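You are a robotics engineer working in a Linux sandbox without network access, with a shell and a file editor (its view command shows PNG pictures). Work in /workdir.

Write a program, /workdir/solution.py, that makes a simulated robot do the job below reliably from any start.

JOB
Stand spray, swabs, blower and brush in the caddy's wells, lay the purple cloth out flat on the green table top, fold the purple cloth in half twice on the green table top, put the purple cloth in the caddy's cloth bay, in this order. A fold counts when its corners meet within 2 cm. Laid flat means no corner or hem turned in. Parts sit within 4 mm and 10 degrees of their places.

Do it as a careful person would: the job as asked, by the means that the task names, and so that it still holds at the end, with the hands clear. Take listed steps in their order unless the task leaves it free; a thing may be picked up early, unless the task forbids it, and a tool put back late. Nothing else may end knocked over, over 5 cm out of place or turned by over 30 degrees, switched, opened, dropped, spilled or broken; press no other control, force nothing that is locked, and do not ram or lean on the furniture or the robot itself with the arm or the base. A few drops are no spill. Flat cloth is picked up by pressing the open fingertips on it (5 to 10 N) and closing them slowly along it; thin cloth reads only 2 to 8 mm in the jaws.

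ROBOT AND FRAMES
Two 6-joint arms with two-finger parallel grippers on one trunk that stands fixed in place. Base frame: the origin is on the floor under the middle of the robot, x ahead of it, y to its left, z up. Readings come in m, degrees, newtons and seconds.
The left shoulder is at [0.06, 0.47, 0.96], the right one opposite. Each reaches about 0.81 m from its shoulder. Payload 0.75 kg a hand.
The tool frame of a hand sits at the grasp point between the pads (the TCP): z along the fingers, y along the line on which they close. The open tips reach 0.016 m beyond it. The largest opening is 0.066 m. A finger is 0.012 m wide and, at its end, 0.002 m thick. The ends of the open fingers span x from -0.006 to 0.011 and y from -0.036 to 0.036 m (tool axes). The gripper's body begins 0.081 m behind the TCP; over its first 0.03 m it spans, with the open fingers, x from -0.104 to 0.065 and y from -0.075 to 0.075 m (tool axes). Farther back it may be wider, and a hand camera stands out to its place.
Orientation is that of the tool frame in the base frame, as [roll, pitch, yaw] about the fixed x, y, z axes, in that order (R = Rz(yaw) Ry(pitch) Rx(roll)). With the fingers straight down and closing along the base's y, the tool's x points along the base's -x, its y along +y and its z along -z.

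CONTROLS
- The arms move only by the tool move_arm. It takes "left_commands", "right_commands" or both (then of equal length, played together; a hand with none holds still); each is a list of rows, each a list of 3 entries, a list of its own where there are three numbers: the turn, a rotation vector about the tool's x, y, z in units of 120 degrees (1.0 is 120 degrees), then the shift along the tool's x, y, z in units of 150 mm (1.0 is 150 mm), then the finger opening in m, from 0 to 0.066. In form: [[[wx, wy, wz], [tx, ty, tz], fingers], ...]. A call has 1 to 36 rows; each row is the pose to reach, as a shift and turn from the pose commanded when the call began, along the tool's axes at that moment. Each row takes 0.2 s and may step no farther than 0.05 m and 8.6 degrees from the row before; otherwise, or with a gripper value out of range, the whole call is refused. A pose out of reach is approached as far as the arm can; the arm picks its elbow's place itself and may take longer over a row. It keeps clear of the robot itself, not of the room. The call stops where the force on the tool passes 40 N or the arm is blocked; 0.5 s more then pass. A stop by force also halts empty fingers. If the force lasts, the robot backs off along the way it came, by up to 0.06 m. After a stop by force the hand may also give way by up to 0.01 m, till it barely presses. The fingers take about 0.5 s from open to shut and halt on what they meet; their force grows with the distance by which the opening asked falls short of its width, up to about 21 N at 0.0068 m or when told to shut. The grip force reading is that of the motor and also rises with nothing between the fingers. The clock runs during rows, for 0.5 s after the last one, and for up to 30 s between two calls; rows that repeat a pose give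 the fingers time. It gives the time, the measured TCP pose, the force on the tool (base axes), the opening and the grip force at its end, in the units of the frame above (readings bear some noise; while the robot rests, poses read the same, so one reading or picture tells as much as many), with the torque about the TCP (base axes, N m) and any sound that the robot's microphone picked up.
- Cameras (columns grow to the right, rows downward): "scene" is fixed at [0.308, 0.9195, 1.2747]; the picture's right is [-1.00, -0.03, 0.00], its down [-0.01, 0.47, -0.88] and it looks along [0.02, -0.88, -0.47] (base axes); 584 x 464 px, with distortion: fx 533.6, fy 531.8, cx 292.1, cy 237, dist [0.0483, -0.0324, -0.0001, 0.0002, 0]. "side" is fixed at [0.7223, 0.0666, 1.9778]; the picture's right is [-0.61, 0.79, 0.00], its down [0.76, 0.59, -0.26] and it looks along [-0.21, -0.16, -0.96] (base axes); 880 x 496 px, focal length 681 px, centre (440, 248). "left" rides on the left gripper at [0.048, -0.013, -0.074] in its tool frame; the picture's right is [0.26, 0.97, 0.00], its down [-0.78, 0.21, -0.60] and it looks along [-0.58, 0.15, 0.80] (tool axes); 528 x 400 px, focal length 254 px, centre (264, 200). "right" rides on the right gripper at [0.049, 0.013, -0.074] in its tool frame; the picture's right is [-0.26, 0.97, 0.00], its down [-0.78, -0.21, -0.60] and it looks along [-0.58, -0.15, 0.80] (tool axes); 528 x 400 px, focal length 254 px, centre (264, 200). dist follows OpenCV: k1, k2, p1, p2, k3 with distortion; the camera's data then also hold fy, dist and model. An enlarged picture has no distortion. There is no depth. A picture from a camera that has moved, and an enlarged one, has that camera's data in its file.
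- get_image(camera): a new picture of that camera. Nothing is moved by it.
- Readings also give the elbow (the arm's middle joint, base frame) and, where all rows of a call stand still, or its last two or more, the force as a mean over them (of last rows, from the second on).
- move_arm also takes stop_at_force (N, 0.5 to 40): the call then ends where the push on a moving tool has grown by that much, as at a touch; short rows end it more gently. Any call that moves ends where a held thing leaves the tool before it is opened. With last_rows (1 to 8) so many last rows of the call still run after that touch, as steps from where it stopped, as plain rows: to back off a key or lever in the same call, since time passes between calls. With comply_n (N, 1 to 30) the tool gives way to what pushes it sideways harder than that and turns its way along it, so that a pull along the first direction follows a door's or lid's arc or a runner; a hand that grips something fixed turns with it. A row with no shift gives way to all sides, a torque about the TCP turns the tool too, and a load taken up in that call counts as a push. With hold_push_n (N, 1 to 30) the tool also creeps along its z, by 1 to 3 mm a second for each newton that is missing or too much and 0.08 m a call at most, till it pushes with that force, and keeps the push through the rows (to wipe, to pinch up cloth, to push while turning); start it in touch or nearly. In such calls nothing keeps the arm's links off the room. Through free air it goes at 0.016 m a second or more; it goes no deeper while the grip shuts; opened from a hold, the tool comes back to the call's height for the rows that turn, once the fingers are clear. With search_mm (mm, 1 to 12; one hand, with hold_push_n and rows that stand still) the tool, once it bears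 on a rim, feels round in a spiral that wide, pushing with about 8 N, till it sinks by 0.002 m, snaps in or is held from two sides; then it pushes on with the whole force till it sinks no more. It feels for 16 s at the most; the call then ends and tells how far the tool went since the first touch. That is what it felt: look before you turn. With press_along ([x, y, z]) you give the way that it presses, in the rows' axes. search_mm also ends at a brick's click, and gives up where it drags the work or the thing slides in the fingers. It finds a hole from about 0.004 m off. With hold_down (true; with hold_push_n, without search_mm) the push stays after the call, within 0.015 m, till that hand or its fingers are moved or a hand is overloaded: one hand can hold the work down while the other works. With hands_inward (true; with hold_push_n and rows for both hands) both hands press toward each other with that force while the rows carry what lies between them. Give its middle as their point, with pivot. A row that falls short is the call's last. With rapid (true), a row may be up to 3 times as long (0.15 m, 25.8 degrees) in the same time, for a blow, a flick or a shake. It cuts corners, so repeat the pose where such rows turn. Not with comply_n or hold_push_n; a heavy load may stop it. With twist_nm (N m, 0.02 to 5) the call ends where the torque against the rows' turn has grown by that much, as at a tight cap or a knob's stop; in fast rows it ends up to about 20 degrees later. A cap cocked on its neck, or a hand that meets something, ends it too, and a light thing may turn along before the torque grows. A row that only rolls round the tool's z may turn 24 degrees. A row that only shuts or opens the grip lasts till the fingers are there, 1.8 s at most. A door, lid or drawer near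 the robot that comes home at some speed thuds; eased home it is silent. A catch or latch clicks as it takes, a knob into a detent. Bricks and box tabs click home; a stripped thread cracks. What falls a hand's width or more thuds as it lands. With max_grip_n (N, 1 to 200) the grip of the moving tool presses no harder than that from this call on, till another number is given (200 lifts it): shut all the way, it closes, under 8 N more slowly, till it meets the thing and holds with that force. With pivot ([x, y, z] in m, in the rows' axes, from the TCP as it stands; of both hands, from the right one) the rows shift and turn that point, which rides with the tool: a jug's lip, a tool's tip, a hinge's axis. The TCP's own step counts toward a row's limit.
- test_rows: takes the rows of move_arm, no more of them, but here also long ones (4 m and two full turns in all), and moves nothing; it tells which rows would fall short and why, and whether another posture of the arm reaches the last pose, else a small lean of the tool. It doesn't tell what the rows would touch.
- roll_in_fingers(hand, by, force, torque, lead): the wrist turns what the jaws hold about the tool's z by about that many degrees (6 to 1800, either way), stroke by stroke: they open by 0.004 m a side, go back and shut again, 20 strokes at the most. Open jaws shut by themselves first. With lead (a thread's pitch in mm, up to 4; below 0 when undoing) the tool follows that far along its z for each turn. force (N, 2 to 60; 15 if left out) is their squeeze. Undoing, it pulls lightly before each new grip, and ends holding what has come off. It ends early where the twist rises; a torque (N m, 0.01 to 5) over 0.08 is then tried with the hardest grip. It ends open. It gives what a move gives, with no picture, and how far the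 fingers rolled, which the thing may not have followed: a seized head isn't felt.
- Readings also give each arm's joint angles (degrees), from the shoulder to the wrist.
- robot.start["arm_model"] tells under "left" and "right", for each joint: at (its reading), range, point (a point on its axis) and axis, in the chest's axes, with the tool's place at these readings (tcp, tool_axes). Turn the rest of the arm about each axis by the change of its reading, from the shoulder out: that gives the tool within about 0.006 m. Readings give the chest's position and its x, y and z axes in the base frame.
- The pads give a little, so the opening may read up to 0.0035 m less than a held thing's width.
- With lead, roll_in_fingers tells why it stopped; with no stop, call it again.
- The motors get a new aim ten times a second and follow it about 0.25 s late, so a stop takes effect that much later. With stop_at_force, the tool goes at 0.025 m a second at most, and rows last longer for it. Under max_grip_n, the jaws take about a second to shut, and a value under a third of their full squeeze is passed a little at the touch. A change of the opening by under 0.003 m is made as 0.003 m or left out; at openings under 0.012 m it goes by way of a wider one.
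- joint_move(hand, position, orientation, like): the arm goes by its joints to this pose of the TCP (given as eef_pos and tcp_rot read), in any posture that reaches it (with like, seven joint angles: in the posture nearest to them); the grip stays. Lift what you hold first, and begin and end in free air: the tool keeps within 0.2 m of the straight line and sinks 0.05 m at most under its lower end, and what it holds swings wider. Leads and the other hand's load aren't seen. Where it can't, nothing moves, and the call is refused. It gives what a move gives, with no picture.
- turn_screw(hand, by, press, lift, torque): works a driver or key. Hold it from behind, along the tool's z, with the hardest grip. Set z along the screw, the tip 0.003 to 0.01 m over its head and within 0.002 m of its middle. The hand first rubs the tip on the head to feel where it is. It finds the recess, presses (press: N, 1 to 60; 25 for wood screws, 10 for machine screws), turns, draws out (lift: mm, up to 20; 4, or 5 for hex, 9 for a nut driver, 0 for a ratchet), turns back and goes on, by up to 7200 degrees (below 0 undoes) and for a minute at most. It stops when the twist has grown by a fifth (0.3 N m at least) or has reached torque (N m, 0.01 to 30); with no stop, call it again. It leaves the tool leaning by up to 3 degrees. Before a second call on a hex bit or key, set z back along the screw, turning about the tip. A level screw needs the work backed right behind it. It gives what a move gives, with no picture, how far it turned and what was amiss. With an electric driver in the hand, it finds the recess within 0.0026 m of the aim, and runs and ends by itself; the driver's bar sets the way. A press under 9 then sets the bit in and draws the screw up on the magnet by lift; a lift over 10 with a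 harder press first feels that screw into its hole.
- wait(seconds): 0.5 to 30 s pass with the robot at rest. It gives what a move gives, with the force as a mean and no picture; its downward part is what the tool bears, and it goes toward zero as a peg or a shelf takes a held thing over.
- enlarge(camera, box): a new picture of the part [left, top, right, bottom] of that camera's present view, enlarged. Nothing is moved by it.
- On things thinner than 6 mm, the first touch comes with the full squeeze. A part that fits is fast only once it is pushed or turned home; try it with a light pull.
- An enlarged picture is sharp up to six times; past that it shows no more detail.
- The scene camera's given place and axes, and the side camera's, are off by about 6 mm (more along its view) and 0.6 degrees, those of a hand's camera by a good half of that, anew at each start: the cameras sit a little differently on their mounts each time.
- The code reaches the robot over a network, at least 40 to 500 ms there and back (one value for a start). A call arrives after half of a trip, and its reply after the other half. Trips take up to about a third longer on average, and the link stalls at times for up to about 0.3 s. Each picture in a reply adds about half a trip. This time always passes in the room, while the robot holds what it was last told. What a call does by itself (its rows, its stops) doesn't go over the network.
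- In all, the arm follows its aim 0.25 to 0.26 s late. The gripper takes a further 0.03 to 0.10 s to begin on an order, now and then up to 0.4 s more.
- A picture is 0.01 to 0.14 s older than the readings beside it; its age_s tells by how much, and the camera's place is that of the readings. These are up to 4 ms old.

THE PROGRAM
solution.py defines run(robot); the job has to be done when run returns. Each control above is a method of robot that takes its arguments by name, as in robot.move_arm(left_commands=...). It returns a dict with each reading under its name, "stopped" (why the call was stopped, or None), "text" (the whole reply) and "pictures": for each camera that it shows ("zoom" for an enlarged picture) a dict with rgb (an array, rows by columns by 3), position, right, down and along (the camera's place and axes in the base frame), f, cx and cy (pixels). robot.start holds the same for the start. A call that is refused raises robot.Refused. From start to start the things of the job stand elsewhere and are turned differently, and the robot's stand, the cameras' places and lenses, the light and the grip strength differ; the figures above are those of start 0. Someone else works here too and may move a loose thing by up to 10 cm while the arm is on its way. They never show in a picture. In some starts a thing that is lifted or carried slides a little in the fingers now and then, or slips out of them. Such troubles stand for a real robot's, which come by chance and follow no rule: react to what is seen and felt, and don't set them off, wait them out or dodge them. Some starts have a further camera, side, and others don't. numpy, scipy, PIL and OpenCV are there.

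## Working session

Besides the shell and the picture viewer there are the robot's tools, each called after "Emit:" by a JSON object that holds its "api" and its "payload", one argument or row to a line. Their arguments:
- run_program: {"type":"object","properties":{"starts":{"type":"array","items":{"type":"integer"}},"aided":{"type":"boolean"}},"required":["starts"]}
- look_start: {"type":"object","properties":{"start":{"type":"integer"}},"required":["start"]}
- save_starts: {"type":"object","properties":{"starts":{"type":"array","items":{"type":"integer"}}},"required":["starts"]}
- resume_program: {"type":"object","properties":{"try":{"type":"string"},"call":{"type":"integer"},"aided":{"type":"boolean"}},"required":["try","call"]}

Start 0 reads:
time_s: 0.0
left_eef_pos: [0.3654, 0.2014, 1.0153]
left_tcp_rot: [179.4, -0.6, 179.9]
left_ft_force: [-0.4, 0.1, 0.6]
left_ft_torque: [-0.02, 0.01, 0.02]
left_gripper_width: 0.0659
left_finger_force: 0.0
left_joint angles: [41.3, 10.1, 0.0, 85.5, 0.0, 85.2, 41.2]
left_elbow: [0.1439, 0.3959, 1.2453]
right_eef_pos: [0.2749, -0.0883, 1.0733]
right_tcp_rot: [-179.3, -0.5, -179.6]
right_ft_force: [0.1, -0.9, -0.2]
right_ft_torque: [-0.01, 0.02, -0.02]
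right_gripper_width: 0.0659
right_finger_force: 0.1
right_joint angles: [60.6, 16.8, 0.0, 65.0, 0.1, 99.0, 60.2]
right_elbow: [0.131, -0.345, 1.2301]
chest position: [-0.0001, -0.0, 0.9601]
chest axes: [[1.0, 0.0004, 0.0], [-0.0004, 1.0, 0.0], [0.0, 0.0, 1.0]]
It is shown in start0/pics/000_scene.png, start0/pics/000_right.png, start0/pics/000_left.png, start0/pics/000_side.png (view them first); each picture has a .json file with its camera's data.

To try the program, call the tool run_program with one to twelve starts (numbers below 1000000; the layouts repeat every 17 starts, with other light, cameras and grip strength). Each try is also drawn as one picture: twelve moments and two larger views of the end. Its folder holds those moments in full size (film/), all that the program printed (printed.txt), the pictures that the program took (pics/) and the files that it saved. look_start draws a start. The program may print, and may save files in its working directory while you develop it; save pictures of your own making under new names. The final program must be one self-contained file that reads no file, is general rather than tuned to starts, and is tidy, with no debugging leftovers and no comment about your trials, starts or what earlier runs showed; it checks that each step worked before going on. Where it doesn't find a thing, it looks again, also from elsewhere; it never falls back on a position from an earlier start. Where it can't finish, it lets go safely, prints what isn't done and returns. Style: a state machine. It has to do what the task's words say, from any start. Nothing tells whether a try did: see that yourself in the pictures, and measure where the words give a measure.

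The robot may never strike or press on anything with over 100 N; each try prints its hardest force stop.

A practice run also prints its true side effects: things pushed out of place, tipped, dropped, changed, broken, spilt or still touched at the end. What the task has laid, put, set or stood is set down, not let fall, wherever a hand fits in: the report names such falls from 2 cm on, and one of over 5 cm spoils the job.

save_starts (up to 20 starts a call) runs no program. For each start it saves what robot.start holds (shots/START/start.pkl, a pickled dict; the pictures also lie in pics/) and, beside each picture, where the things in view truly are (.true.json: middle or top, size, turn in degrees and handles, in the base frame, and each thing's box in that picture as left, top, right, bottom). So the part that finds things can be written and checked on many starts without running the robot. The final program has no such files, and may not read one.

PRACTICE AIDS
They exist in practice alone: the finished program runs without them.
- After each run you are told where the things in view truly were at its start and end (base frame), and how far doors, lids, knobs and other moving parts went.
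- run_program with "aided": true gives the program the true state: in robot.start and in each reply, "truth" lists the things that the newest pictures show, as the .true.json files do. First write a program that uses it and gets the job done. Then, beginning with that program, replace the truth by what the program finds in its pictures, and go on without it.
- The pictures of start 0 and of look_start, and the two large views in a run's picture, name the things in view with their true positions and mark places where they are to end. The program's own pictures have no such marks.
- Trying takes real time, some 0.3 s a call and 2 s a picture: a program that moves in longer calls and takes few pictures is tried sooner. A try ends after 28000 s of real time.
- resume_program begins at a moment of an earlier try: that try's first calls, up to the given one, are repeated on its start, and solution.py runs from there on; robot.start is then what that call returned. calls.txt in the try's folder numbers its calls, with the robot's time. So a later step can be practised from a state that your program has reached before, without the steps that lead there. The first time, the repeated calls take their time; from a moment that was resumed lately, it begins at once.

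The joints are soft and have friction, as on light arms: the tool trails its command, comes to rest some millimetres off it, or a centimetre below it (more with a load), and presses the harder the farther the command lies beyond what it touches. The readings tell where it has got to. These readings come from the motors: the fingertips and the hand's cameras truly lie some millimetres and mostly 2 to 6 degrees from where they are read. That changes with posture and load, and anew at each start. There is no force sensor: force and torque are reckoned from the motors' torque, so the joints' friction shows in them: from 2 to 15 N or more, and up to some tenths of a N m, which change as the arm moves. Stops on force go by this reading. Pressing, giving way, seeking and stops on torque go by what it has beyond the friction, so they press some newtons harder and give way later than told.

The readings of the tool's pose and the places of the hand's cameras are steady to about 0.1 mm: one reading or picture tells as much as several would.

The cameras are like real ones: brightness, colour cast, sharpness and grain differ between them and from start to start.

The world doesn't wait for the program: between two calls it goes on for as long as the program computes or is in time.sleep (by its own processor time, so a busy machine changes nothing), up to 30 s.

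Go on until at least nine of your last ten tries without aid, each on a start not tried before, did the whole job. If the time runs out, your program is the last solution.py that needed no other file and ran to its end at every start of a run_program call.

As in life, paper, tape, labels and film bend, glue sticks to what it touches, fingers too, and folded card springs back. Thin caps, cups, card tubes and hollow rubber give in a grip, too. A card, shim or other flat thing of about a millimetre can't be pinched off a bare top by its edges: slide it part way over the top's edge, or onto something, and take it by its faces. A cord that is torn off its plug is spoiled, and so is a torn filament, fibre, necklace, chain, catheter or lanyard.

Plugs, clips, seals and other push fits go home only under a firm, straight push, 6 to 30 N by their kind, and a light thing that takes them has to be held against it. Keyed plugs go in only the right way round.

```bash
cd /workdir; ls -laR . | head -50; for f in start0/pics/*.json; do echo $f; cat $f; echo; done; nproc; free -g; python3 -c "import cv2, numpy, scipy; print(cv2.__version__, numpy.__version__, scipy.__version__)"
```

```text
.:
total 16
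drwxr-xr-x  4 agent agent 4096 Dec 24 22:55 .
drwxr-xr-x 22 root  root  4096 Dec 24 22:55 ..
drwxr-xr-x  2 agent agent 4096 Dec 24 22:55 pics
drwxr-xr-x  3 agent agent 4096 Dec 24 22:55 start0

./pics:
total 8
drwxr-xr-x 2 agent agent 4096 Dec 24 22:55 .
drwxr-xr-x 4 agent agent 4096 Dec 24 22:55 ..

./start0:
total 12
drwxr-xr-x 3 agent agent 4096 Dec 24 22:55 .
drwxr-xr-x 4 agent agent 4096 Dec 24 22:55 ..
drwxr-xr-x 2 agent agent 4096 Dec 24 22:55 pics

./start0/pics:
total 1508
drwxr-xr-x 2 agent agent   4096 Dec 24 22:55 .
drwxr-xr-x 3 agent agent   4096 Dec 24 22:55 ..
-rw-r--r-- 1 agent agent    197 Jan  1  1970 000_left.json
-rw-r--r-- 1 agent agent 273668 Jan  1  1970 000_left.png
-rw-r--r-- 1 agent agent    201 Jan  1  1970 000_right.json
-rw-r--r-- 1 agent agent 264770 Jan  1  1970 000_right.png
-rw-r--r-- 1 agent agent    277 Jan  1  1970 000_scene.json
-rw-r--r-- 1 agent agent 345476 Jan  1  1970 000_scene.png
-rw-r--r-- 1 agent agent    195 Jan  1  1970 000_side.json
-rw-r--r-- 1 agent agent 627459 Jan  1  1970 000_side.png
start0/pics/000_left.json
{"position": [0.3177, 0.1877, 1.0896], "right": [-0.2561, 0.9666, 0.0123], "down": [0.7812, 0.1995, 0.5915], "along": [0.5693, 0.1611, -0.8062], "f": 254.1, "cx": 264.0, "cy": 200.0, "age_s": 0.08}
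start0/pics/000_right.json
{"position": [0.2261, -0.0757, 1.1474], "right": [0.2475, 0.9688, -0.0131], "down": [0.7813, -0.1915, 0.5941], "along": [0.5729, -0.1572, -0.8043], "f": 254.1, "cx": 264.0, "cy": 200.0, "age_s": 0.073}
start0/pics/000_scene.json
{"position": [0.308, 0.9195, 1.2747], "right": [-0.9996, -0.0268, 0.0], "down": [-0.0126, 0.4694, -0.8829], "along": [0.0237, -0.8826, -0.4696], "f": 533.6, "cx": 292.1, "cy": 237.0, "fy": 531.8, "dist": [0.0483, -0.0324, -0.0001, 0.0002, 0], "model": "radial", "age_s": 0.095}
start0/pics/000_side.json
{"position": [0.7223, 0.0666, 1.9778], "right": [-0.6144, 0.789, 0.0], "down": [0.7614, 0.5929, -0.2621], "along": [-0.2068, -0.161, -0.965], "f": 681.4, "cx": 440.0, "cy": 248.0, "age_s": 0.098}
2
               total        used        free      shared  buff/cache   available
Mem:               3           0           3           0           0           3
Swap:              0           0           0
4.12.0 2.3.5 1.16.1
```

View /workdir/start0/pics/000_scene.png

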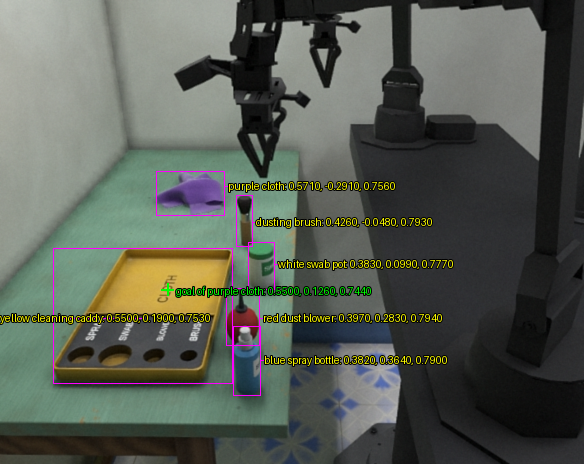

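View /workdir/start0/pics/000_side.png

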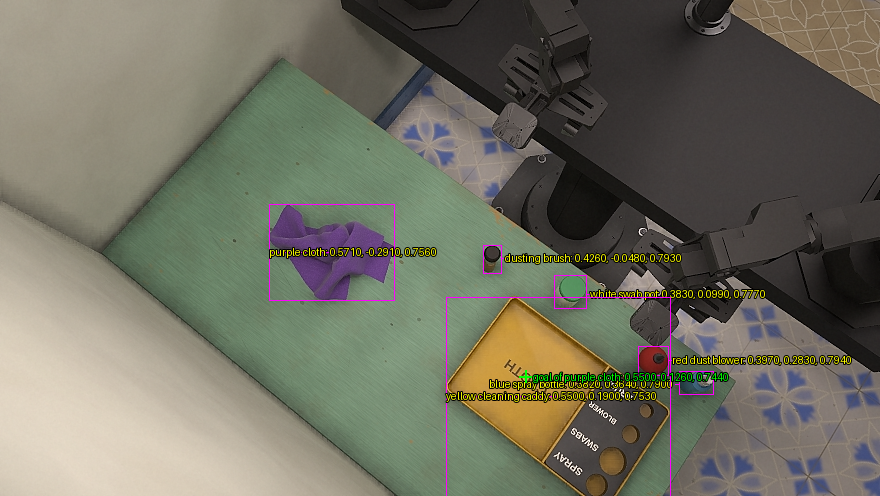

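View /workdir/start0/pics/000_left.png

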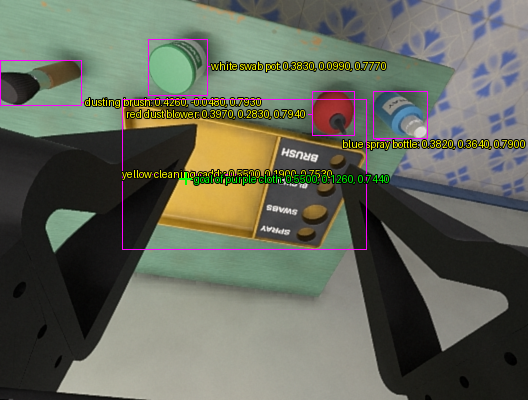

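View /workdir/start0/pics/000_right.png

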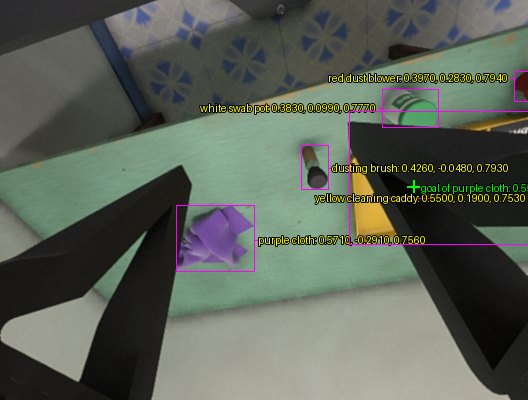

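Emit:
{"api": "save_starts", "payload": {
  "starts": [0,1,2,3,4,5,6,7,8,9,10,11,12,13,14,15,16,17,18,19]
}}

```text
shots/0: start.pkl, pics/000_scene.true.json, pics/000_right.true.json, pics/000_left.true.json, pics/000_side.true.json
shots/1: start.pkl, pics/000_scene.true.json, pics/000_right.true.json, pics/000_left.true.json, pics/000_side.true.json
shots/2: start.pkl, pics/000_scene.true.json, pics/000_right.true.json, pics/000_left.true.json, pics/000_side.true.json
shots/3: start.pkl, pics/000_scene.true.json, pics/000_right.true.json, pics/000_left.true.json, pics/000_side.true.json
shots/4: start.pkl, pics/000_scene.true.json, pics/000_right.true.json, pics/000_left.true.json, pics/000_side.true.json
shots/5: start.pkl, pics/000_scene.true.json, pics/000_right.true.json, pics/000_left.true.json, pics/000_side.true.json
shots/6: start.pkl, pics/000_scene.true.json, pics/000_right.true.json, pics/000_left.true.json, pics/000_side.true.json
shots/7: start.pkl, pics/000_scene.true.json, pics/000_right.true.json, pics/000_left.true.json, pics/000_side.true.json
shots/8: start.pkl, pics/000_scene.true.json, pics/000_right.true.json, pics/000_left.true.json, pics/000_side.true.json
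shots/9: start.pkl, pics/000_scene.true.json, pics/000_right.true.json, pics/000_left.true.json, pics/000_side.true.json
shots/10: start.pkl, pics/000_scene.true.json, pics/000_right.true.json, pics/000_left.true.json, pics/000_side.true.json
shots/11: start.pkl, pics/000_scene.true.json, pics/000_right.true.json, pics/000_left.true.json, pics/000_side.true.json
shots/12: start.pkl, pics/000_scene.true.json, pics/000_right.true.json, pics/000_left.true.json, pics/000_side.true.json
shots/13: start.pkl, pics/000_scene.true.json, pics/000_right.true.json, pics/000_left.true.json, pics/000_side.true.json
shots/14: start.pkl, pics/000_scene.true.json, pics/000_right.true.json, pics/000_left.true.json, pics/000_side.true.json
shots/15: start.pkl, pics/000_scene.true.json, pics/000_right.true.json, pics/000_left.true.json, pics/000_side.true.json
shots/16: start.pkl, pics/000_scene.true.json, pics/000_right.true.json, pics/000_left.true.json, pics/000_side.true.json
shots/17: start.pkl, pics/000_scene.true.json, pics/000_right.true.json, pics/000_left.true.json, pics/000_side.true.json
shots/18: start.pkl, pics/000_scene.true.json, pics/000_right.true.json, pics/000_left.true.json, pics/000_side.true.json
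shots/19: start.pkl, pics/000_scene.true.json, pics/000_right.true.json, pics/000_left.true.json, pics/000_side.true.json
```

```bash
cd /workdir; ls shots/0 shots/0/pics; cat shots/0/pics/000_side.true.json; echo; python3 -c "
import pickle
d=pickle.load(open('shots/0/start.pkl','rb'))
for k,v in d.items():
    if k=='pictures':
        for c,p in v.items(): print(c,{a:(b.shape if hasattr(b,'shape') else b) for a,b in p.items()})
    else: print(k,':',v)
"
```

```text
shots/0:
pics
start.pkl

shots/0/pics:
000_left.json
000_left.png
000_left.true.json
000_right.json
000_right.png
000_right.true.json
000_scene.json
000_scene.png
000_scene.true.json
000_side.json
000_side.png
000_side.true.json
{"time_s": 0.0, "things": [{"name": "blue spray bottle", "centre": [0.382, 0.364, 0.79], "size": [0.034, 0.034, 0.1], "yaw": -73.0, "tilt": 0, "foot_top_z": [0.74, 0.84], "box": [679, 371, 713, 394]}, {"name": "white swab pot", "centre": [0.383, 0.099, 0.777], "size": [0.046, 0.046, 0.074], "yaw": -103.0, "tilt": 0, "foot_top_z": [0.74, 0.814], "box": [554, 275, 586, 308]}, {"name": "red dust blower", "centre": [0.397, 0.283, 0.794], "size": [0.049, 0.047, 0.108], "yaw": -102.0, "tilt": 0, "foot_top_z": [0.74, 0.848], "box": [638, 346, 668, 375]}, {"name": "dusting brush", "centre": [0.426, -0.048, 0.793], "size": [0.029, 0.028, 0.106], "yaw": -92.0, "tilt": 0, "foot_top_z": [0.74, 0.846], "box": [483, 245, 501, 273]}, {"name": "purple cloth", "centre": [0.571, -0.291, 0.756], "corners": [[0.502, -0.213, 0.742], [0.559, -0.428, 0.741], [0.636, -0.4, 0.761], [0.569, -0.184, 0.741]], "top_z": 0.798, "own_corners": [[0.569, -0.184, 0.741], [0.54, -0.268, 0.741], [0.559, -0.428, 0.741], [0.637, -0.219, 0.741]], "lies_open": 0.25, "box": [269, 204, 394, 300]}, {"name": "green table top",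 "top": [0.587, -0.108, 0.74], "size": [1.056, 0.503], "yaw": 90.0}, {"name": "caddy's cloth bay", "top": [0.55, 0.126, 0.744], "size": [0.202, 0.202], "yaw": -90.0}, {"name": "yellow cleaning caddy", "centre": [0.55, 0.19, 0.753], "size": [0.34, 0.21, 0.026], "yaw": -90.0, "tilt": 0, "foot_top_z": [0.74, 0.766], "box": [446, 297, 670, 496]}]}
stopped : None
text : time_s: 0.0
left_eef_pos: [0.3654, 0.2014, 1.0153]
left_tcp_rot: [179.4, -0.6, 179.9]
left_ft_force: [-0.4, 0.1, 0.6]
left_ft_torque: [-0.02, 0.01, 0.02]
left_gripper_width: 0.0659
left_finger_force: 0.0
left_joint angles: [41.3, 10.1, 0.0, 85.5, 0.0, 85.2, 41.2]
left_elbow: [0.1439, 0.3959, 1.2453]
right_eef_pos: [0.2749, -0.0883, 1.0733]
right_tcp_rot: [-179.3, -0.5, -179.6]
right_ft_force: [0.1, -0.9, -0.2]
right_ft_torque: [-0.01, 0.02, -0.02]
right_gripper_width: 0.0659
right_finger_force: 0.1
right_joint angles: [60.6, 16.8, 0.0, 65.0, 0.1, 99.0, 60.2]
right_elbow: [0.131, -0.345, 1.2301]
chest position: [-0.0001, -0.0, 0.9601]
chest axes: [[1.0, 0.0004, 0.0], [-0.0004, 1.0, 0.0], [0.0, 0.0, 1.0]]
time_s : 0.0
left_eef_pos : [0.3654, 0.2014, 1.0153]
left_tcp_rot : [179.4, -0.6, 179.9]
left_ft_force : [-0.4, 0.1, 0.6]
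left_ft_torque : [-0.02, 0.01, 0.02]
left_gripper_width : 0.0659
left_finger_force : 0.0
left_joint angles : [41.3, 10.1, 0.0, 85.5, 0.0, 85.2, 41.2]
left_elbow : [0.1439, 0.3959, 1.2453]
right_eef_pos : [0.2749, -0.0883, 1.0733]
right_tcp_rot : [-179.3, -0.5, -179.6]
right_ft_force : [0.1, -0.9, -0.2]
right_ft_torque : [-0.01, 0.02, -0.02]
right_gripper_width : 0.0659
right_finger_force : 0.1
right_joint angles : [60.6, 16.8, 0.0, 65.0, 0.1, 99.0, 60.2]
right_elbow : [0.131, -0.345, 1.2301]
chest position : [-0.0001, -0.0, 0.9601]
chest axes : [[1.0, 0.0004, 0.0], [-0.0004, 1.0, 0.0], [0.0, 0.0, 1.0]]
scene {'position': (3,), 'right': (3,), 'down': (3,), 'along': (3,), 'f': 533.6, 'cx': 292.1, 'cy': 237.0, 'fy': 531.8, 'dist': (5,), 'model': 'radial', 'age_s': 0.095, 'rgb': (464, 584, 3)}
right {'position': (3,), 'right': (3,), 'down': (3,), 'along': (3,), 'f': 254.1, 'cx': 264.0, 'cy': 200.0, 'age_s': 0.073, 'rgb': (400, 528, 3)}
left {'position': (3,), 'right': (3,), 'down': (3,), 'along': (3,), 'f': 254.1, 'cx': 264.0, 'cy': 200.0, 'age_s': 0.08, 'rgb': (400, 528, 3)}
side {'position': (3,), 'right': (3,), 'down': (3,), 'along': (3,), 'f': 681.4, 'cx': 440.0, 'cy': 248.0, 'age_s': 0.098, 'rgb': (496, 880, 3)}
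arm_model : {'left': {'at': [41.33, 10.15, 0.0, 85.55, -0.01, 85.23, 41.16], 'range': [[-175.0, 175.0], [-104.0, 70.0], [0.0, 0.0], [2.0, 178.0], [-175.0, 175.0], [-105.0, 126.0], [-175.0, 175.0]], 'point': [[0.06, 0.47, -0.048], [0.06, 0.47, 0.0], [0.06, 0.47, 0.0], [0.1437, 0.3964, 0.2848], [0.2932, 0.265, 0.265], [0.3679, 0.1993, 0.255], [0.3666, 0.2004, 0.1503]], 'axis': [[0.0, 0.0, -1.0], [0.6603, 0.751, 0.0], [0.0, 0.0, 0.0], [0.6603, 0.751, 0.0], [-0.7473, 0.6571, 0.0992], [0.6603, 0.751, 0.0001], [0.012, -0.0107, 0.9999]], 'slides': [False, False, False, False, False, False, False], 'tcp': [0.3656, 0.2014, 0.0553], 'tool_axes': [[-0.9999, 0.0021, 0.0112], [0.0022, 0.9999, 0.0107], [-0.0112, 0.0107, -0.9999]]}, 'right': {'at': [60.58, 16.79, 0.0, 64.98, 0.11, 99.05, 60.2], 'range': [[-175.0, 175.0], [-104.0, 70.0], [0.0, 0.0], [2.0, 178.0], [-175.0, 175.0], [-105.0, 126.0], [-175.0, 175.0]], 'point': [[0.06, -0.47, -0.048], [0.06, -0.47, 0.0], [0.06, -0.47, 0.0], [0.1306, -0.3449, 0.27], [0.2278, -0.1724, 0.2987], [0.2764, -0.0862, 0.313], [0.2755, -0.0874, 0.2082]], 'axis': [[0.0, 0.0, 1.0], [-0.8711, 0.4912, 0.0], [0.0, 0.0, 0.0], [-0.8711, 0.4912, 0.0], [0.4861, 0.8621, 0.1432], [-0.8712, 0.4909, 0.0019], [-0.0086, -0.0114, -0.9999]], 'slides': [False, False, False, False, False, False, False], 'tcp': [0.2748, -0.0885, 0.1133], 'tool_axes': [[-1.0, -0.0061, 0.0079], [-0.0062, 0.9999, -0.0114], [-0.0078, -0.0114, -0.9999]]}}
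```

```bash
cd /workdir; mkdir -p dev; cat > dev/truth.py <<'E'
import json,glob,pickle,numpy as np
def truth(s):
    out={}
    for f in glob.glob(f'/workdir/shots/{s}/pics/*.true.json'):
        for t in json.load(open(f))['things']:
            out[t['name']]=t
    return out
def start(s): return pickle.load(open(f'/workdir/shots/{s}/start.pkl','rb'))
E
python3 -c "
import sys; sys.path.insert(0,'dev')
from truth import *
for s in range(20):
    T=truth(s); d=start(s)
    print('==',s, list(d['pictures']), d['chest position'], d['chest axes'][0], d['left_eef_pos'], d['right_eef_pos'], d['pictures']['scene']['position'].round(3), d['pictures']['scene']['along'].round(2), d['pictures']['scene']['f'], d['pictures']['scene']['rgb'].shape)
    for n,t in sorted(T.items()):
        print('   ',n,{k:v for k,v in t.items() if k not in ('name','box','corners','foot_top_z')})
"
```

```text
== 0 ['scene', 'right', 'left', 'side'] [-0.0001, -0.0, 0.9601] [1.0, 0.0004, 0.0] [0.3654, 0.2014, 1.0153] [0.2749, -0.0883, 1.0733] [0.308 0.92  1.275] [ 0.02 -0.88 -0.47] 533.6 (464, 584, 3)
    blue spray bottle {'centre': [0.382, 0.364, 0.79], 'size': [0.034, 0.034, 0.1], 'yaw': -73.0, 'tilt': 0}
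    caddy's cloth bay {'top': [0.55, 0.126, 0.744], 'size': [0.202, 0.202], 'yaw': -90.0}
    dusting brush {'centre': [0.426, -0.048, 0.793], 'size': [0.029, 0.028, 0.106], 'yaw': -92.0, 'tilt': 0}
    green table top {'top': [0.587, -0.108, 0.74], 'size': [1.056, 0.503], 'yaw': 90.0}
    purple cloth {'centre': [0.571, -0.291, 0.756], 'top_z': 0.798, 'own_corners': [[0.569, -0.184, 0.741], [0.54, -0.268, 0.741], [0.559, -0.428, 0.741], [0.637, -0.219, 0.741]], 'lies_open': 0.25}
    red dust blower {'centre': [0.397, 0.283, 0.794], 'size': [0.049, 0.047, 0.108], 'yaw': -102.0, 'tilt': 0}
    white swab pot {'centre': [0.383, 0.099, 0.777], 'size': [0.046, 0.046, 0.074], 'yaw': -103.0, 'tilt': 0}
    yellow cleaning caddy {'centre': [0.55, 0.19, 0.753], 'size': [0.34, 0.21, 0.026], 'yaw': -90.0, 'tilt': 0}
== 1 ['scene', 'right', 'left', 'side'] [-0.0, -0.0001, 0.9601] [1.0, 0.0, 0.0] [0.2724, 0.0968, 1.0641] [0.3901, -0.2367, 1.0354] [-0.008  0.784  1.324] [ 0.34 -0.78 -0.53] 570.3 (464, 584, 3)
    blue spray bottle {'centre': [0.306, 0.267, 0.79], 'size': [0.034, 0.034, 0.1], 'yaw': 93.0, 'tilt': 0}
    caddy's cloth bay {'top': [0.5, 0.076, 0.744], 'size': [0.202, 0.202], 'yaw': -90.0}
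    dusting brush {'centre': [0.364, -0.125, 0.793], 'size': [0.029, 0.028, 0.106], 'yaw': 58.0, 'tilt': 0}
    green table top {'top': [0.536, -0.158, 0.74], 'size': [1.056, 0.503], 'yaw': 90.0}
    purple cloth {'centre': [0.583, -0.287, 0.755], 'top_z': 0.796, 'own_corners': [[0.62, -0.194, 0.741], [0.562, -0.254, 0.741], [0.531, -0.408, 0.741], [0.672, -0.254, 0.741]], 'lies_open': 0.24}
    red dust blower {'centre': [0.342, 0.102, 0.794], 'size': [0.049, 0.047, 0.108], 'yaw': -179.0, 'tilt': 0}
    white swab pot {'centre': [0.325, 0.344, 0.777], 'size': [0.046, 0.046, 0.074], 'yaw': 157.0, 'tilt': 0}
    yellow cleaning caddy {'centre': [0.5, 0.14, 0.753], 'size': [0.34, 0.21, 0.026], 'yaw': -90.0, 'tilt': 0}
== 2 ['scene', 'right', 'left', 'side'] [-0.0001, 0.0001, 0.96] [1.0, 0.0, 0.0] [0.3342, 0.1126, 1.0441] [0.3284, -0.1278, 1.0117] [0.314 1.616 1.563] [ 0.05 -0.91 -0.41] 623.5 (464, 584, 3)
    blue spray bottle {'centre': [0.393, -0.064, 0.79], 'size': [0.034, 0.034, 0.1], 'yaw': -43.0, 'tilt': 0}
    caddy's cloth bay {'top': [0.55, 0.126, 0.744], 'size': [0.202, 0.202], 'yaw': -90.0}
    dusting brush {'centre': [0.463, -0.053, 0.793], 'size': [0.029, 0.028, 0.106], 'yaw': -91.0, 'tilt': 0}
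    green table top {'top': [0.586, -0.108, 0.74], 'size': [1.056, 0.503], 'yaw': 90.0}
    purple cloth {'centre': [0.514, -0.256, 0.759], 'top_z': 0.806, 'own_corners': [[0.554, -0.138, 0.741], [0.504, -0.201, 0.741], [0.423, -0.349, 0.741], [0.574, -0.265, 0.742]], 'lies_open': 0.19}
    red dust blower {'centre': [0.392, 0.261, 0.794], 'size': [0.049, 0.047, 0.108], 'yaw': -163.0, 'tilt': 0}
    white swab pot {'centre': [0.376, 0.125, 0.777], 'size': [0.046, 0.046, 0.074], 'yaw': 11.0, 'tilt': 0}
    yellow cleaning caddy {'centre': [0.55, 0.19, 0.753], 'size': [0.34, 0.21, 0.026], 'yaw': -90.0, 'tilt': 0}
== 3 ['scene', 'right', 'left', 'side'] [-0.0002, -0.0, 0.96] [1.0, 0.0, 0.0] [0.3798, 0.1716, 0.9834] [0.3196, -0.15, 1.0312] [0.342 0.9   1.352] [-0.03 -0.84 -0.54] 520.4 (464, 584, 3)
    blue spray bottle {'centre': [0.345, 0.308, 0.79], 'size': [0.034, 0.034, 0.1], 'yaw': 56.0, 'tilt': 0}
    caddy's cloth bay {'top': [0.5, 0.126, 0.744], 'size': [0.202, 0.202], 'yaw': -90.0}
    dusting brush {'centre': [0.306, 0.041, 0.793], 'size': [0.029, 0.028, 0.106], 'yaw': -149.0, 'tilt': 0}
    green table top {'top': [0.536, -0.108, 0.74], 'size': [1.056, 0.503], 'yaw': 90.0}
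    purple cloth {'centre': [0.588, -0.215, 0.753], 'top_z': 0.79, 'own_corners': [[0.579, -0.1, 0.75], [0.541, -0.179, 0.741], [0.562, -0.341, 0.741], [0.681, -0.206, 0.741]], 'lies_open': 0.24}
    red dust blower {'centre': [0.334, 0.236, 0.794], 'size': [0.049, 0.047, 0.108], 'yaw': -68.0, 'tilt': 0}
    white swab pot {'centre': [0.314, 0.147, 0.777], 'size': [0.046, 0.046, 0.074], 'yaw': -174.0, 'tilt': 0}
    yellow cleaning caddy {'centre': [0.5, 0.19, 0.753], 'size': [0.34, 0.21, 0.026], 'yaw': -90.0, 'tilt': 0}
== 4 ['scene', 'right', 'left', 'side'] [0.0001, -0.0001, 0.96] [1.0, 0.0, 0.0] [0.2737, 0.0918, 1.0722] [0.3241, -0.1376, 0.9936] [0.34  0.91  1.364] [ 0.01 -0.84 -0.54] 523.8 (464, 584, 3)
    blue spray bottle {'centre': [0.47, 0.416, 0.79], 'size': [0.034, 0.034, 0.1], 'yaw': 52.0, 'tilt': 0}
    caddy's cloth bay {'top': [0.5, 0.126, 0.744], 'size': [0.202, 0.202], 'yaw': -90.0}
    dusting brush {'centre': [0.345, 0.265, 0.793], 'size': [0.029, 0.028, 0.106], 'yaw': 165.0, 'tilt': 0}
    green table top {'top': [0.536, -0.108, 0.74], 'size': [1.056, 0.503], 'yaw': 90.0}
    purple cloth {'centre': [0.505, -0.21, 0.756], 'top_z': 0.792, 'own_corners': [[0.49, -0.1, 0.741], [0.473, -0.185, 0.74], [0.472, -0.333, 0.741], [0.578, -0.176, 0.741]], 'lies_open': 0.21}
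    red dust blower {'centre': [0.34, -0.086, 0.794], 'size': [0.049, 0.047, 0.108], 'yaw': 46.0, 'tilt': 0}
    white swab pot {'centre': [0.353, 0.114, 0.777], 'size': [0.046, 0.046, 0.074], 'yaw': -90.0, 'tilt': 0}
    yellow cleaning caddy {'centre': [0.5, 0.19, 0.753], 'size': [0.34, 0.21, 0.026], 'yaw': -90.0, 'tilt': 0}
== 5 ['scene', 'right', 'left', 'side'] [0.0002, -0.0001, 0.9601] [1.0, 0.0004, 0.0] [0.3223, 0.1445, 1.0636] [0.41, -0.2221, 0.9836] [0.403 0.979 1.1  ] [-0.11 -0.95 -0.28] 623.5 (464, 584, 3)
    blue spray bottle {'centre': [0.35, 0.376, 0.79], 'size': [0.034, 0.034, 0.1], 'yaw': -92.0, 'tilt': 0}
    caddy's cloth bay {'top': [0.5, 0.126, 0.744], 'size': [0.202, 0.202], 'yaw': -90.0}
    dusting brush {'centre': [0.315, 0.068, 0.793], 'size': [0.029, 0.028, 0.106], 'yaw': 55.0, 'tilt': 0}
    green table top {'top': [0.537, -0.108, 0.74], 'size': [1.056, 0.503], 'yaw': 90.0}
    purple cloth {'centre': [0.552, -0.198, 0.757], 'top_z': 0.798, 'own_corners': [[0.536, -0.084, 0.741], [0.509, -0.178, 0.74], [0.552, -0.324, 0.741], [0.595, -0.147, 0.741]], 'lies_open': 0.22}
    red dust blower {'centre': [0.332, 0.161, 0.794], 'size': [0.049, 0.047, 0.108], 'yaw': 61.0, 'tilt': 0}
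    white swab pot {'centre': [0.451, -0.05, 0.777], 'size': [0.046, 0.046, 0.074], 'yaw': 40.0, 'tilt': 0}
    yellow cleaning caddy {'centre': [0.5, 0.19, 0.753], 'size': [0.34, 0.21, 0.026], 'yaw': -90.0, 'tilt': 0}
== 6 ['scene', 'right', 'left', 'side'] [0.0001, 0.0001, 0.9599] [1.0, 0.0, 0.0] [0.3427, 0.0801, 0.9812] [0.3655, -0.2003, 1.0098] [0.296 0.933 1.102] [ 0.07 -0.95 -0.29] 623.5 (464, 584, 3)
    blue spray bottle {'centre': [0.308, 0.324, 0.79], 'size': [0.034, 0.034, 0.1], 'yaw': -14.0, 'tilt': 0}
    caddy's cloth bay {'top': [0.45, 0.076, 0.744], 'size': [0.202, 0.202], 'yaw': -90.0}
    dusting brush {'centre': [0.27, 0.0, 0.793], 'size': [0.029, 0.028, 0.106], 'yaw': 87.0, 'tilt': 0}
    green table top {'top': [0.486, -0.158, 0.74], 'size': [1.056, 0.503], 'yaw': 90.0}
    purple cloth {'centre': [0.443, -0.366, 0.759], 'top_z': 0.805, 'own_corners': [[0.427, -0.244, 0.741], [0.413, -0.341, 0.741], [0.442, -0.511, 0.741], [0.493, -0.34, 0.741]], 'lies_open': 0.21}
    red dust blower {'centre': [0.258, 0.215, 0.794], 'size': [0.049, 0.047, 0.108], 'yaw': 77.0, 'tilt': 0}
    white swab pot {'centre': [0.31, -0.099, 0.777], 'size': [0.046, 0.046, 0.074], 'yaw': -27.0, 'tilt': 0}
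    yellow cleaning caddy {'centre': [0.45, 0.14, 0.753], 'size': [0.34, 0.21, 0.026], 'yaw': -90.0, 'tilt': 0}
== 7 ['scene', 'right', 'left', 'side'] [-0.0, 0.0001, 0.9599] [1.0, 0.0, 0.0] [0.2701, 0.1037, 1.0585] [0.3201, -0.1488, 1.0312] [0.348 0.946 1.234] [-0.1  -0.9  -0.42] 570.1 (464, 584, 3)
    blue spray bottle {'centre': [0.285, 0.325, 0.79], 'size': [0.034, 0.034, 0.1], 'yaw': -148.0, 'tilt': 0}
    caddy's cloth bay {'top': [0.45, 0.126, 0.744], 'size': [0.202, 0.202], 'yaw': -90.0}
    dusting brush {'centre': [0.397, -0.101, 0.793], 'size': [0.029, 0.028, 0.106], 'yaw': 140.0, 'tilt': 0}
    green table top {'top': [0.486, -0.108, 0.74], 'size': [1.056, 0.503], 'yaw': 90.0}
    purple cloth {'centre': [0.426, -0.286, 0.757], 'top_z': 0.798, 'own_corners': [[0.453, -0.18, 0.741], [0.405, -0.267, 0.74], [0.349, -0.389, 0.741], [0.497, -0.272, 0.741]], 'lies_open': 0.21}
    red dust blower {'centre': [0.289, 0.252, 0.794], 'size': [0.049, 0.047, 0.108], 'yaw': -107.0, 'tilt': 0}
    white swab pot {'centre': [0.269, 0.172, 0.777], 'size': [0.046, 0.046, 0.074], 'yaw': -81.0, 'tilt': 0}
    yellow cleaning caddy {'centre': [0.45, 0.19, 0.753], 'size': [0.34, 0.21, 0.026], 'yaw': -90.0, 'tilt': 0}
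== 8 ['scene', 'right', 'left', 'side'] [-0.0001, 0.0, 0.9599] [1.0, 0.0, 0.0] [0.3318, 0.1193, 0.9784] [0.3698, -0.2491, 1.0223] [0.114 1.198 1.283] [ 0.2  -0.92 -0.34] 623.5 (464, 584, 3)
    blue spray bottle {'centre': [0.382, 0.226, 0.79], 'size': [0.034, 0.034, 0.1], 'yaw': 176.0, 'tilt': 0}
    caddy's cloth bay {'top': [0.55, 0.076, 0.744], 'size': [0.202, 0.202], 'yaw': -90.0}
    dusting brush {'centre': [0.436, -0.126, 0.793], 'size': [0.029, 0.028, 0.106], 'yaw': -31.0, 'tilt': 0}
    green table top {'top': [0.586, -0.158, 0.74], 'size': [1.056, 0.503], 'yaw': 90.0}
    purple cloth {'centre': [0.645, -0.292, 0.754], 'top_z': 0.793, 'own_corners': [[0.637, -0.18, 0.741], [0.604, -0.265, 0.741], [0.595, -0.412, 0.741], [0.7, -0.298, 0.742]], 'lies_open': 0.27}
    red dust blower {'centre': [0.388, 0.308, 0.794], 'size': [0.049, 0.047, 0.108], 'yaw': 49.0, 'tilt': 0}
    white swab pot {'centre': [0.383, 0.048, 0.777], 'size': [0.046, 0.046, 0.074], 'yaw': -91.0, 'tilt': 0}
    yellow cleaning caddy {'centre': [0.55, 0.14, 0.753], 'size': [0.34, 0.21, 0.026], 'yaw': -90.0, 'tilt': 0}
== 9 ['scene', 'right', 'left', 'side'] [-0.0, 0.0002, 0.9601] [1.0, 0.0, 0.0] [0.2795, 0.0721, 1.046] [0.3795, -0.2601, 1.0613] [0.215 0.872 1.237] [ 0.08 -0.9  -0.44] 541.7 (464, 584, 3)
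    blue spray bottle {'centre': [0.336, 0.271, 0.79], 'size': [0.034, 0.034, 0.1], 'yaw': -17.0, 'tilt': 0}
    caddy's cloth bay {'top': [0.5, 0.076, 0.744], 'size': [0.202, 0.202], 'yaw': -90.0}
    dusting brush {'centre': [0.321, -0.129, 0.793], 'size': [0.029, 0.028, 0.106], 'yaw': -35.0, 'tilt': 0}
    green table top {'top': [0.536, -0.158, 0.74], 'size': [1.056, 0.503], 'yaw': 90.0}
    purple cloth {'centre': [0.533, -0.367, 0.762], 'top_z': 0.806, 'own_corners': [[0.524, -0.244, 0.741], [0.483, -0.35, 0.741], [0.536, -0.486, 0.741], [0.569, -0.311, 0.741]], 'lies_open': 0.23}
    red dust blower {'centre': [0.337, 0.056, 0.794], 'size': [0.049, 0.047, 0.108], 'yaw': 95.0, 'tilt': 0}
    white swab pot {'centre': [0.318, 0.126, 0.777], 'size': [0.046, 0.046, 0.074], 'yaw': -91.0, 'tilt': 0}
    yellow cleaning caddy {'centre': [0.5, 0.14, 0.753], 'size': [0.34, 0.21, 0.026], 'yaw': -90.0, 'tilt': 0}
== 10 ['scene', 'right', 'left', 'side'] [0.0, 0.0, 0.9601] [1.0, 0.0004, 0.0] [0.4155, 0.2015, 0.9738] [0.3388, -0.0985, 1.0356] [0.313 1.321 1.159] [ 0.03 -0.97 -0.24] 623.5 (464, 584, 3)
    blue spray bottle {'centre': [0.339, 0.039, 0.79], 'size': [0.034, 0.034, 0.1], 'yaw': -131.0, 'tilt': 0}
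    caddy's cloth bay {'top': [0.5, 0.126, 0.744], 'size': [0.202, 0.202], 'yaw': -90.0}
    dusting brush {'centre': [0.35, 0.262, 0.793], 'size': [0.029, 0.028, 0.106], 'yaw': 44.0, 'tilt': 0}
    green table top {'top': [0.537, -0.108, 0.74], 'size': [1.056, 0.503], 'yaw': 90.0}
    purple cloth {'centre': [0.547, -0.225, 0.762], 'top_z': 0.805, 'own_corners': [[0.535, -0.107, 0.741], [0.516, -0.201, 0.741], [0.536, -0.353, 0.741], [0.583, -0.186, 0.741]], 'lies_open': 0.19}
    red dust blower {'centre': [0.325, 0.372, 0.794], 'size': [0.049, 0.047, 0.108], 'yaw': 102.0, 'tilt': 0}
    white swab pot {'centre': [0.328, 0.124, 0.777], 'size': [0.046, 0.046, 0.074], 'yaw': -54.0, 'tilt': 0}
    yellow cleaning caddy {'centre': [0.5, 0.19, 0.753], 'size': [0.34, 0.21, 0.026], 'yaw': -90.0, 'tilt': 0}
== 11 ['scene', 'right', 'left', 'side'] [0.0001, -0.0001, 0.96] [1.0, 0.0, 0.0] [0.3056, 0.1784, 1.0711] [0.3195, -0.1495, 1.0237] [0.063 1.246 1.278] [ 0.21 -0.92 -0.34] 623.5 (464, 584, 3)
    blue spray bottle {'centre': [0.338, 0.325, 0.79], 'size': [0.034, 0.034, 0.1], 'yaw': -48.0, 'tilt': 0}
    caddy's cloth bay {'top': [0.5, 0.126, 0.744], 'size': [0.202, 0.202], 'yaw': -90.0}
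    dusting brush {'centre': [0.318, 0.401, 0.793], 'size': [0.029, 0.028, 0.106], 'yaw': 159.0, 'tilt': 0}
    green table top {'top': [0.536, -0.108, 0.74], 'size': [1.056, 0.503], 'yaw': 90.0}
    purple cloth {'centre': [0.555, -0.207, 0.755], 'top_z': 0.793, 'own_corners': [[0.555, -0.087, 0.741], [0.498, -0.162, 0.741], [0.531, -0.348, 0.745], [0.63, -0.185, 0.741]], 'lies_open': 0.26}
    red dust blower {'centre': [0.379, -0.07, 0.794], 'size': [0.049, 0.047, 0.108], 'yaw': -85.0, 'tilt': 0}
    white swab pot {'centre': [0.332, 0.181, 0.777], 'size': [0.046, 0.046, 0.074], 'yaw': 66.0, 'tilt': 0}
    yellow cleaning caddy {'centre': [0.5, 0.19, 0.753], 'size': [0.34, 0.21, 0.026], 'yaw': -90.0, 'tilt': 0}
== 12 ['scene', 'right', 'left', 'side'] [-0.0001, 0.0, 0.9601] [1.0, 0.0, 0.0] [0.316, 0.1587, 1.0321] [0.3195, -0.1506, 1.0451] [0.434 0.926 1.356] [-0.15 -0.84 -0.52] 562.8 (464, 584, 3)
    blue spray bottle {'centre': [0.259, 0.268, 0.79], 'size': [0.034, 0.034, 0.1], 'yaw': -91.0, 'tilt': 0}
    caddy's cloth bay {'top': [0.45, 0.126, 0.744], 'size': [0.202, 0.202], 'yaw': -90.0}
    dusting brush {'centre': [0.423, -0.036, 0.793], 'size': [0.029, 0.028, 0.106], 'yaw': 76.0, 'tilt': 0}
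    green table top {'top': [0.486, -0.108, 0.74], 'size': [1.056, 0.503], 'yaw': 90.0}
    purple cloth {'centre': [0.48, -0.183, 0.756], 'top_z': 0.792, 'own_corners': [[0.473, -0.072, 0.741], [0.448, -0.149, 0.741], [0.43, -0.322, 0.745], [0.561, -0.164, 0.741]], 'lies_open': 0.24}
    red dust blower {'centre': [0.296, 0.2, 0.794], 'size': [0.049, 0.047, 0.108], 'yaw': 79.0, 'tilt': 0}
    white swab pot {'centre': [0.282, 0.407, 0.777], 'size': [0.046, 0.046, 0.074], 'yaw': -134.0, 'tilt': 0}
    yellow cleaning caddy {'centre': [0.45, 0.19, 0.753], 'size': [0.34, 0.21, 0.026], 'yaw': -90.0, 'tilt': 0}
== 13 ['scene', 'right', 'left', 'side'] [-0.0, 0.0, 0.9601] [1.0, 0.0, 0.0] [0.3303, 0.1246, 1.0565] [0.3326, -0.1164, 0.9857] [0.583 0.969 1.143] [-0.22 -0.92 -0.32] 569.0 (464, 584, 3)
    blue spray bottle {'centre': [0.382, 0.377, 0.79], 'size': [0.034, 0.034, 0.1], 'yaw': 169.0, 'tilt': 0}
    caddy's cloth bay {'top': [0.55, 0.126, 0.744], 'size': [0.202, 0.202], 'yaw': -90.0}
    dusting brush {'centre': [0.379, 0.096, 0.793], 'size': [0.029, 0.028, 0.106], 'yaw': 105.0, 'tilt': 0}
    green table top {'top': [0.586, -0.108, 0.74], 'size': [1.056, 0.503], 'yaw': 90.0}
    purple cloth {'centre': [0.568, -0.193, 0.757], 'top_z': 0.809, 'own_corners': [[0.556, -0.079, 0.741], [0.543, -0.155, 0.741], [0.522, -0.302, 0.741], [0.628, -0.169, 0.741]], 'lies_open': 0.22}
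    red dust blower {'centre': [0.37, 0.273, 0.794], 'size': [0.049, 0.047, 0.108], 'yaw': -161.0, 'tilt': 0}
    white swab pot {'centre': [0.385, 0.173, 0.777], 'size': [0.046, 0.046, 0.074], 'yaw': -86.0, 'tilt': 0}
    yellow cleaning caddy {'centre': [0.55, 0.19, 0.753], 'size': [0.34, 0.21, 0.026], 'yaw': -90.0, 'tilt': 0}
== 14 ['scene', 'right', 'left', 'side'] [0.0001, 0.0002, 0.9599] [1.0, 0.0, 0.0] [0.2705, 0.1022, 1.0724] [0.326, -0.1352, 0.9946] [0.334 1.33  1.129] [ 0.01 -0.98 -0.21] 623.5 (464, 584, 3)
    blue spray bottle {'centre': [0.241, 0.327, 0.79], 'size': [0.034, 0.034, 0.1], 'yaw': 9.0, 'tilt': 0}
    caddy's cloth bay {'top': [0.4, 0.126, 0.744], 'size': [0.202, 0.202], 'yaw': -90.0}
    dusting brush {'centre': [0.227, -0.075, 0.793], 'size': [0.029, 0.028, 0.106], 'yaw': -28.0, 'tilt': 0}
    green table top {'top': [0.436, -0.108, 0.74], 'size': [1.056, 0.503], 'yaw': 90.0}
    purple cloth {'centre': [0.395, -0.216, 0.754], 'top_z': 0.794, 'own_corners': [[0.383, -0.095, 0.741], [0.348, -0.18, 0.74], [0.341, -0.326, 0.741], [0.454, -0.198, 0.741]], 'lies_open': 0.26}
    red dust blower {'centre': [0.229, 0.233, 0.794], 'size': [0.049, 0.047, 0.108], 'yaw': 4.0, 'tilt': 0}
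    white swab pot {'centre': [0.23, 0.119, 0.777], 'size': [0.046, 0.046, 0.074], 'yaw': -56.0, 'tilt': 0}
    yellow cleaning caddy {'centre': [0.4, 0.19, 0.753], 'size': [0.34, 0.21, 0.026], 'yaw': -90.0, 'tilt': 0}
== 15 ['scene', 'right', 'left', 'side'] [0.0001, -0.0001, 0.9599] [1.0, 0.0, 0.0] [0.372, 0.1894, 1.0124] [0.3221, -0.1451, 1.0234] [-0.017  1.246  1.199] [ 0.31 -0.91 -0.28] 623.5 (464, 584, 3)
    blue spray bottle {'centre': [0.327, 0.312, 0.79], 'size': [0.034, 0.034, 0.1], 'yaw': 76.0, 'tilt': 0}
    caddy's cloth bay {'top': [0.5, 0.126, 0.744], 'size': [0.202, 0.202], 'yaw': -90.0}
    dusting brush {'centre': [0.443, -0.108, 0.793], 'size': [0.029, 0.028, 0.106], 'yaw': -178.0, 'tilt': 0}
    green table top {'top': [0.536, -0.108, 0.74], 'size': [1.056, 0.503], 'yaw': 90.0}
    purple cloth {'centre': [0.568, -0.251, 0.754], 'top_z': 0.786, 'own_corners': [[0.541, -0.153, 0.741], [0.549, -0.248, 0.74], [0.566, -0.367, 0.741], [0.591, -0.231, 0.74]], 'lies_open': 0.2}
    red dust blower {'centre': [0.351, 0.222, 0.794], 'size': [0.049, 0.047, 0.108], 'yaw': -84.0, 'tilt': 0}
    white swab pot {'centre': [0.33, 0.141, 0.777], 'size': [0.046, 0.046, 0.074], 'yaw': -156.0, 'tilt': 0}
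    yellow cleaning caddy {'centre': [0.5, 0.19, 0.753], 'size': [0.34, 0.21, 0.026], 'yaw': -90.0, 'tilt': 0}
== 16 ['scene', 'right', 'left', 'side'] [0.0001, 0.0001, 0.9602] [1.0, 0.0, 0.0] [0.3128, 0.1644, 1.0631] [0.3299, -0.1241, 1.0448] [0.101 1.272 1.27 ] [ 0.19 -0.93 -0.33] 623.5 (464, 584, 3)
    blue spray bottle {'centre': [0.37, 0.409, 0.79], 'size': [0.034, 0.034, 0.1], 'yaw': 64.0, 'tilt': 0}
    caddy's cloth bay {'top': [0.5, 0.126, 0.744], 'size': [0.202, 0.202], 'yaw': -90.0}
    dusting brush {'centre': [0.377, -0.07, 0.793], 'size': [0.029, 0.028, 0.106], 'yaw': -124.0, 'tilt': 0}
    green table top {'top': [0.536, -0.108, 0.74], 'size': [1.056, 0.503], 'yaw': 90.0}
    purple cloth {'centre': [0.475, -0.177, 0.76], 'top_z': 0.803, 'own_corners': [[0.474, -0.068, 0.741], [0.437, -0.167, 0.74], [0.46, -0.308, 0.741], [0.553, -0.118, 0.741]], 'lies_open': 0.24}
    red dust blower {'centre': [0.331, 0.299, 0.794], 'size': [0.049, 0.047, 0.108], 'yaw': 92.0, 'tilt': 0}
    white swab pot {'centre': [0.318, 0.164, 0.777], 'size': [0.046, 0.046, 0.074], 'yaw': -64.0, 'tilt': 0}
    yellow cleaning caddy {'centre': [0.5, 0.19, 0.753], 'size': [0.34, 0.21, 0.026], 'yaw': -90.0, 'tilt': 0}
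== 17 ['scene', 'right', 'left', 'side'] [-0.0, 0.0001, 0.9599] [1.0, 0.0, 0.0] [0.3762, 0.1796, 1.0052] [0.3221, -0.1433, 1.0155] [0.302 0.914 1.287] [ 0.03 -0.88 -0.48] 528.6 (464, 584, 3)
    blue spray bottle {'centre': [0.383, 0.363, 0.79], 'size': [0.034, 0.034, 0.1], 'yaw': -73.0, 'tilt': 0}
    caddy's cloth bay {'top': [0.55, 0.126, 0.744], 'size': [0.202, 0.202], 'yaw': -90.0}
    dusting brush {'centre': [0.426, -0.048, 0.793], 'size': [0.029, 0.028, 0.106], 'yaw': -92.0, 'tilt': 0}
    green table top {'top': [0.586, -0.108, 0.74], 'size': [1.056, 0.503], 'yaw': 90.0}
    purple cloth {'centre': [0.571, -0.291, 0.756], 'top_z': 0.798, 'own_corners': [[0.569, -0.184, 0.741], [0.54, -0.269, 0.741], [0.559, -0.428, 0.741], [0.637, -0.219, 0.741]], 'lies_open': 0.25}
    red dust blower {'centre': [0.397, 0.283, 0.794], 'size': [0.049, 0.047, 0.108], 'yaw': -102.0, 'tilt': 0}
    white swab pot {'centre': [0.384, 0.099, 0.777], 'size': [0.046, 0.046, 0.074], 'yaw': -104.0, 'tilt': 0}
    yellow cleaning caddy {'centre': [0.55, 0.19, 0.753], 'size': [0.34, 0.21, 0.026], 'yaw': -90.0, 'tilt': 0}
== 18 ['scene', 'right', 'left', 'side'] [-0.0001, 0.0001, 0.9599] [1.0, 0.0004, 0.0] [0.3267, 0.1341, 1.0299] [0.3159, -0.1572, 1.0403] [0.184 1.173 1.476] [ 0.1  -0.87 -0.48] 623.5 (464, 584, 3)
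    blue spray bottle {'centre': [0.306, 0.267, 0.79], 'size': [0.034, 0.034, 0.1], 'yaw': 93.0, 'tilt': 0}
    caddy's cloth bay {'top': [0.5, 0.076, 0.744], 'size': [0.202, 0.202], 'yaw': -90.0}
    dusting brush {'centre': [0.364, -0.125, 0.793], 'size': [0.029, 0.028, 0.106], 'yaw': 58.0, 'tilt': 0}
    green table top {'top': [0.537, -0.158, 0.74], 'size': [1.056, 0.503], 'yaw': 90.0}
    purple cloth {'centre': [0.583, -0.287, 0.755], 'top_z': 0.796, 'own_corners': [[0.62, -0.194, 0.741], [0.562, -0.253, 0.741], [0.531, -0.408, 0.741], [0.672, -0.253, 0.741]], 'lies_open': 0.24}
    red dust blower {'centre': [0.342, 0.102, 0.794], 'size': [0.049, 0.047, 0.108], 'yaw': -179.0, 'tilt': 0}
    white swab pot {'centre': [0.324, 0.344, 0.777], 'size': [0.046, 0.046, 0.074], 'yaw': 157.0, 'tilt': 0}
    yellow cleaning caddy {'centre': [0.5, 0.14, 0.753], 'size': [0.34, 0.21, 0.026], 'yaw': -90.0, 'tilt': 0}
== 19 ['scene', 'right', 'left', 'side'] [-0.0001, 0.0, 0.96] [1.0, 0.0, 0.0] [0.3847, 0.1602, 0.9766] [0.3144, -0.1605, 1.0419] [0.24  0.889 1.307] [ 0.12 -0.86 -0.5 ] 513.1 (464, 584, 3)
    blue spray bottle {'centre': [0.393, -0.064, 0.79], 'size': [0.034, 0.034, 0.1], 'yaw': -43.0, 'tilt': 0}
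    caddy's cloth bay {'top': [0.55, 0.126, 0.744], 'size': [0.202, 0.202], 'yaw': -90.0}
    dusting brush {'centre': [0.463, -0.053, 0.793], 'size': [0.029, 0.028, 0.106], 'yaw': -91.0, 'tilt': 0}
    green table top {'top': [0.586, -0.108, 0.74], 'size': [1.056, 0.503], 'yaw': 90.0}
    purple cloth {'centre': [0.514, -0.256, 0.759], 'top_z': 0.806, 'own_corners': [[0.554, -0.138, 0.741], [0.504, -0.201, 0.741], [0.423, -0.349, 0.741], [0.574, -0.265, 0.742]], 'lies_open': 0.19}
    red dust blower {'centre': [0.392, 0.261, 0.794], 'size': [0.049, 0.047, 0.108], 'yaw': -163.0, 'tilt': 0}
    white swab pot {'centre': [0.376, 0.125, 0.777], 'size': [0.046, 0.046, 0.074], 'yaw': 11.0, 'tilt': 0}
    yellow cleaning caddy {'centre': [0.55, 0.19, 0.753], 'size': [0.34, 0.21, 0.026], 'yaw': -90.0, 'tilt': 0}
```

```bash
cd /workdir; python3 -c "
import sys; sys.path.insert(0,'dev')
from truth import *
import cv2
for cam,sz in (('scene',(438,348)),('side',(528,298))):
    ims=[]
    for s in range(20):
        d=start(s)
        im=d['pictures'][cam]['rgb'] if cam in d['pictures'] else np.zeros((10,10,3),np.uint8)
        im=cv2.resize(im,sz,interpolation=cv2.INTER_AREA)[...,::-1].copy()
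        cv2.putText(im,str(s),(5,25),0,0.8,(0,255,255),2)
        ims.append(im)
    cv2.imwrite(f'dev/m_{cam}.png',np.vstack([np.hstack(ims[i:i+4]) for i in range(0,20,4)]))
"
```

```text
(no output)
```

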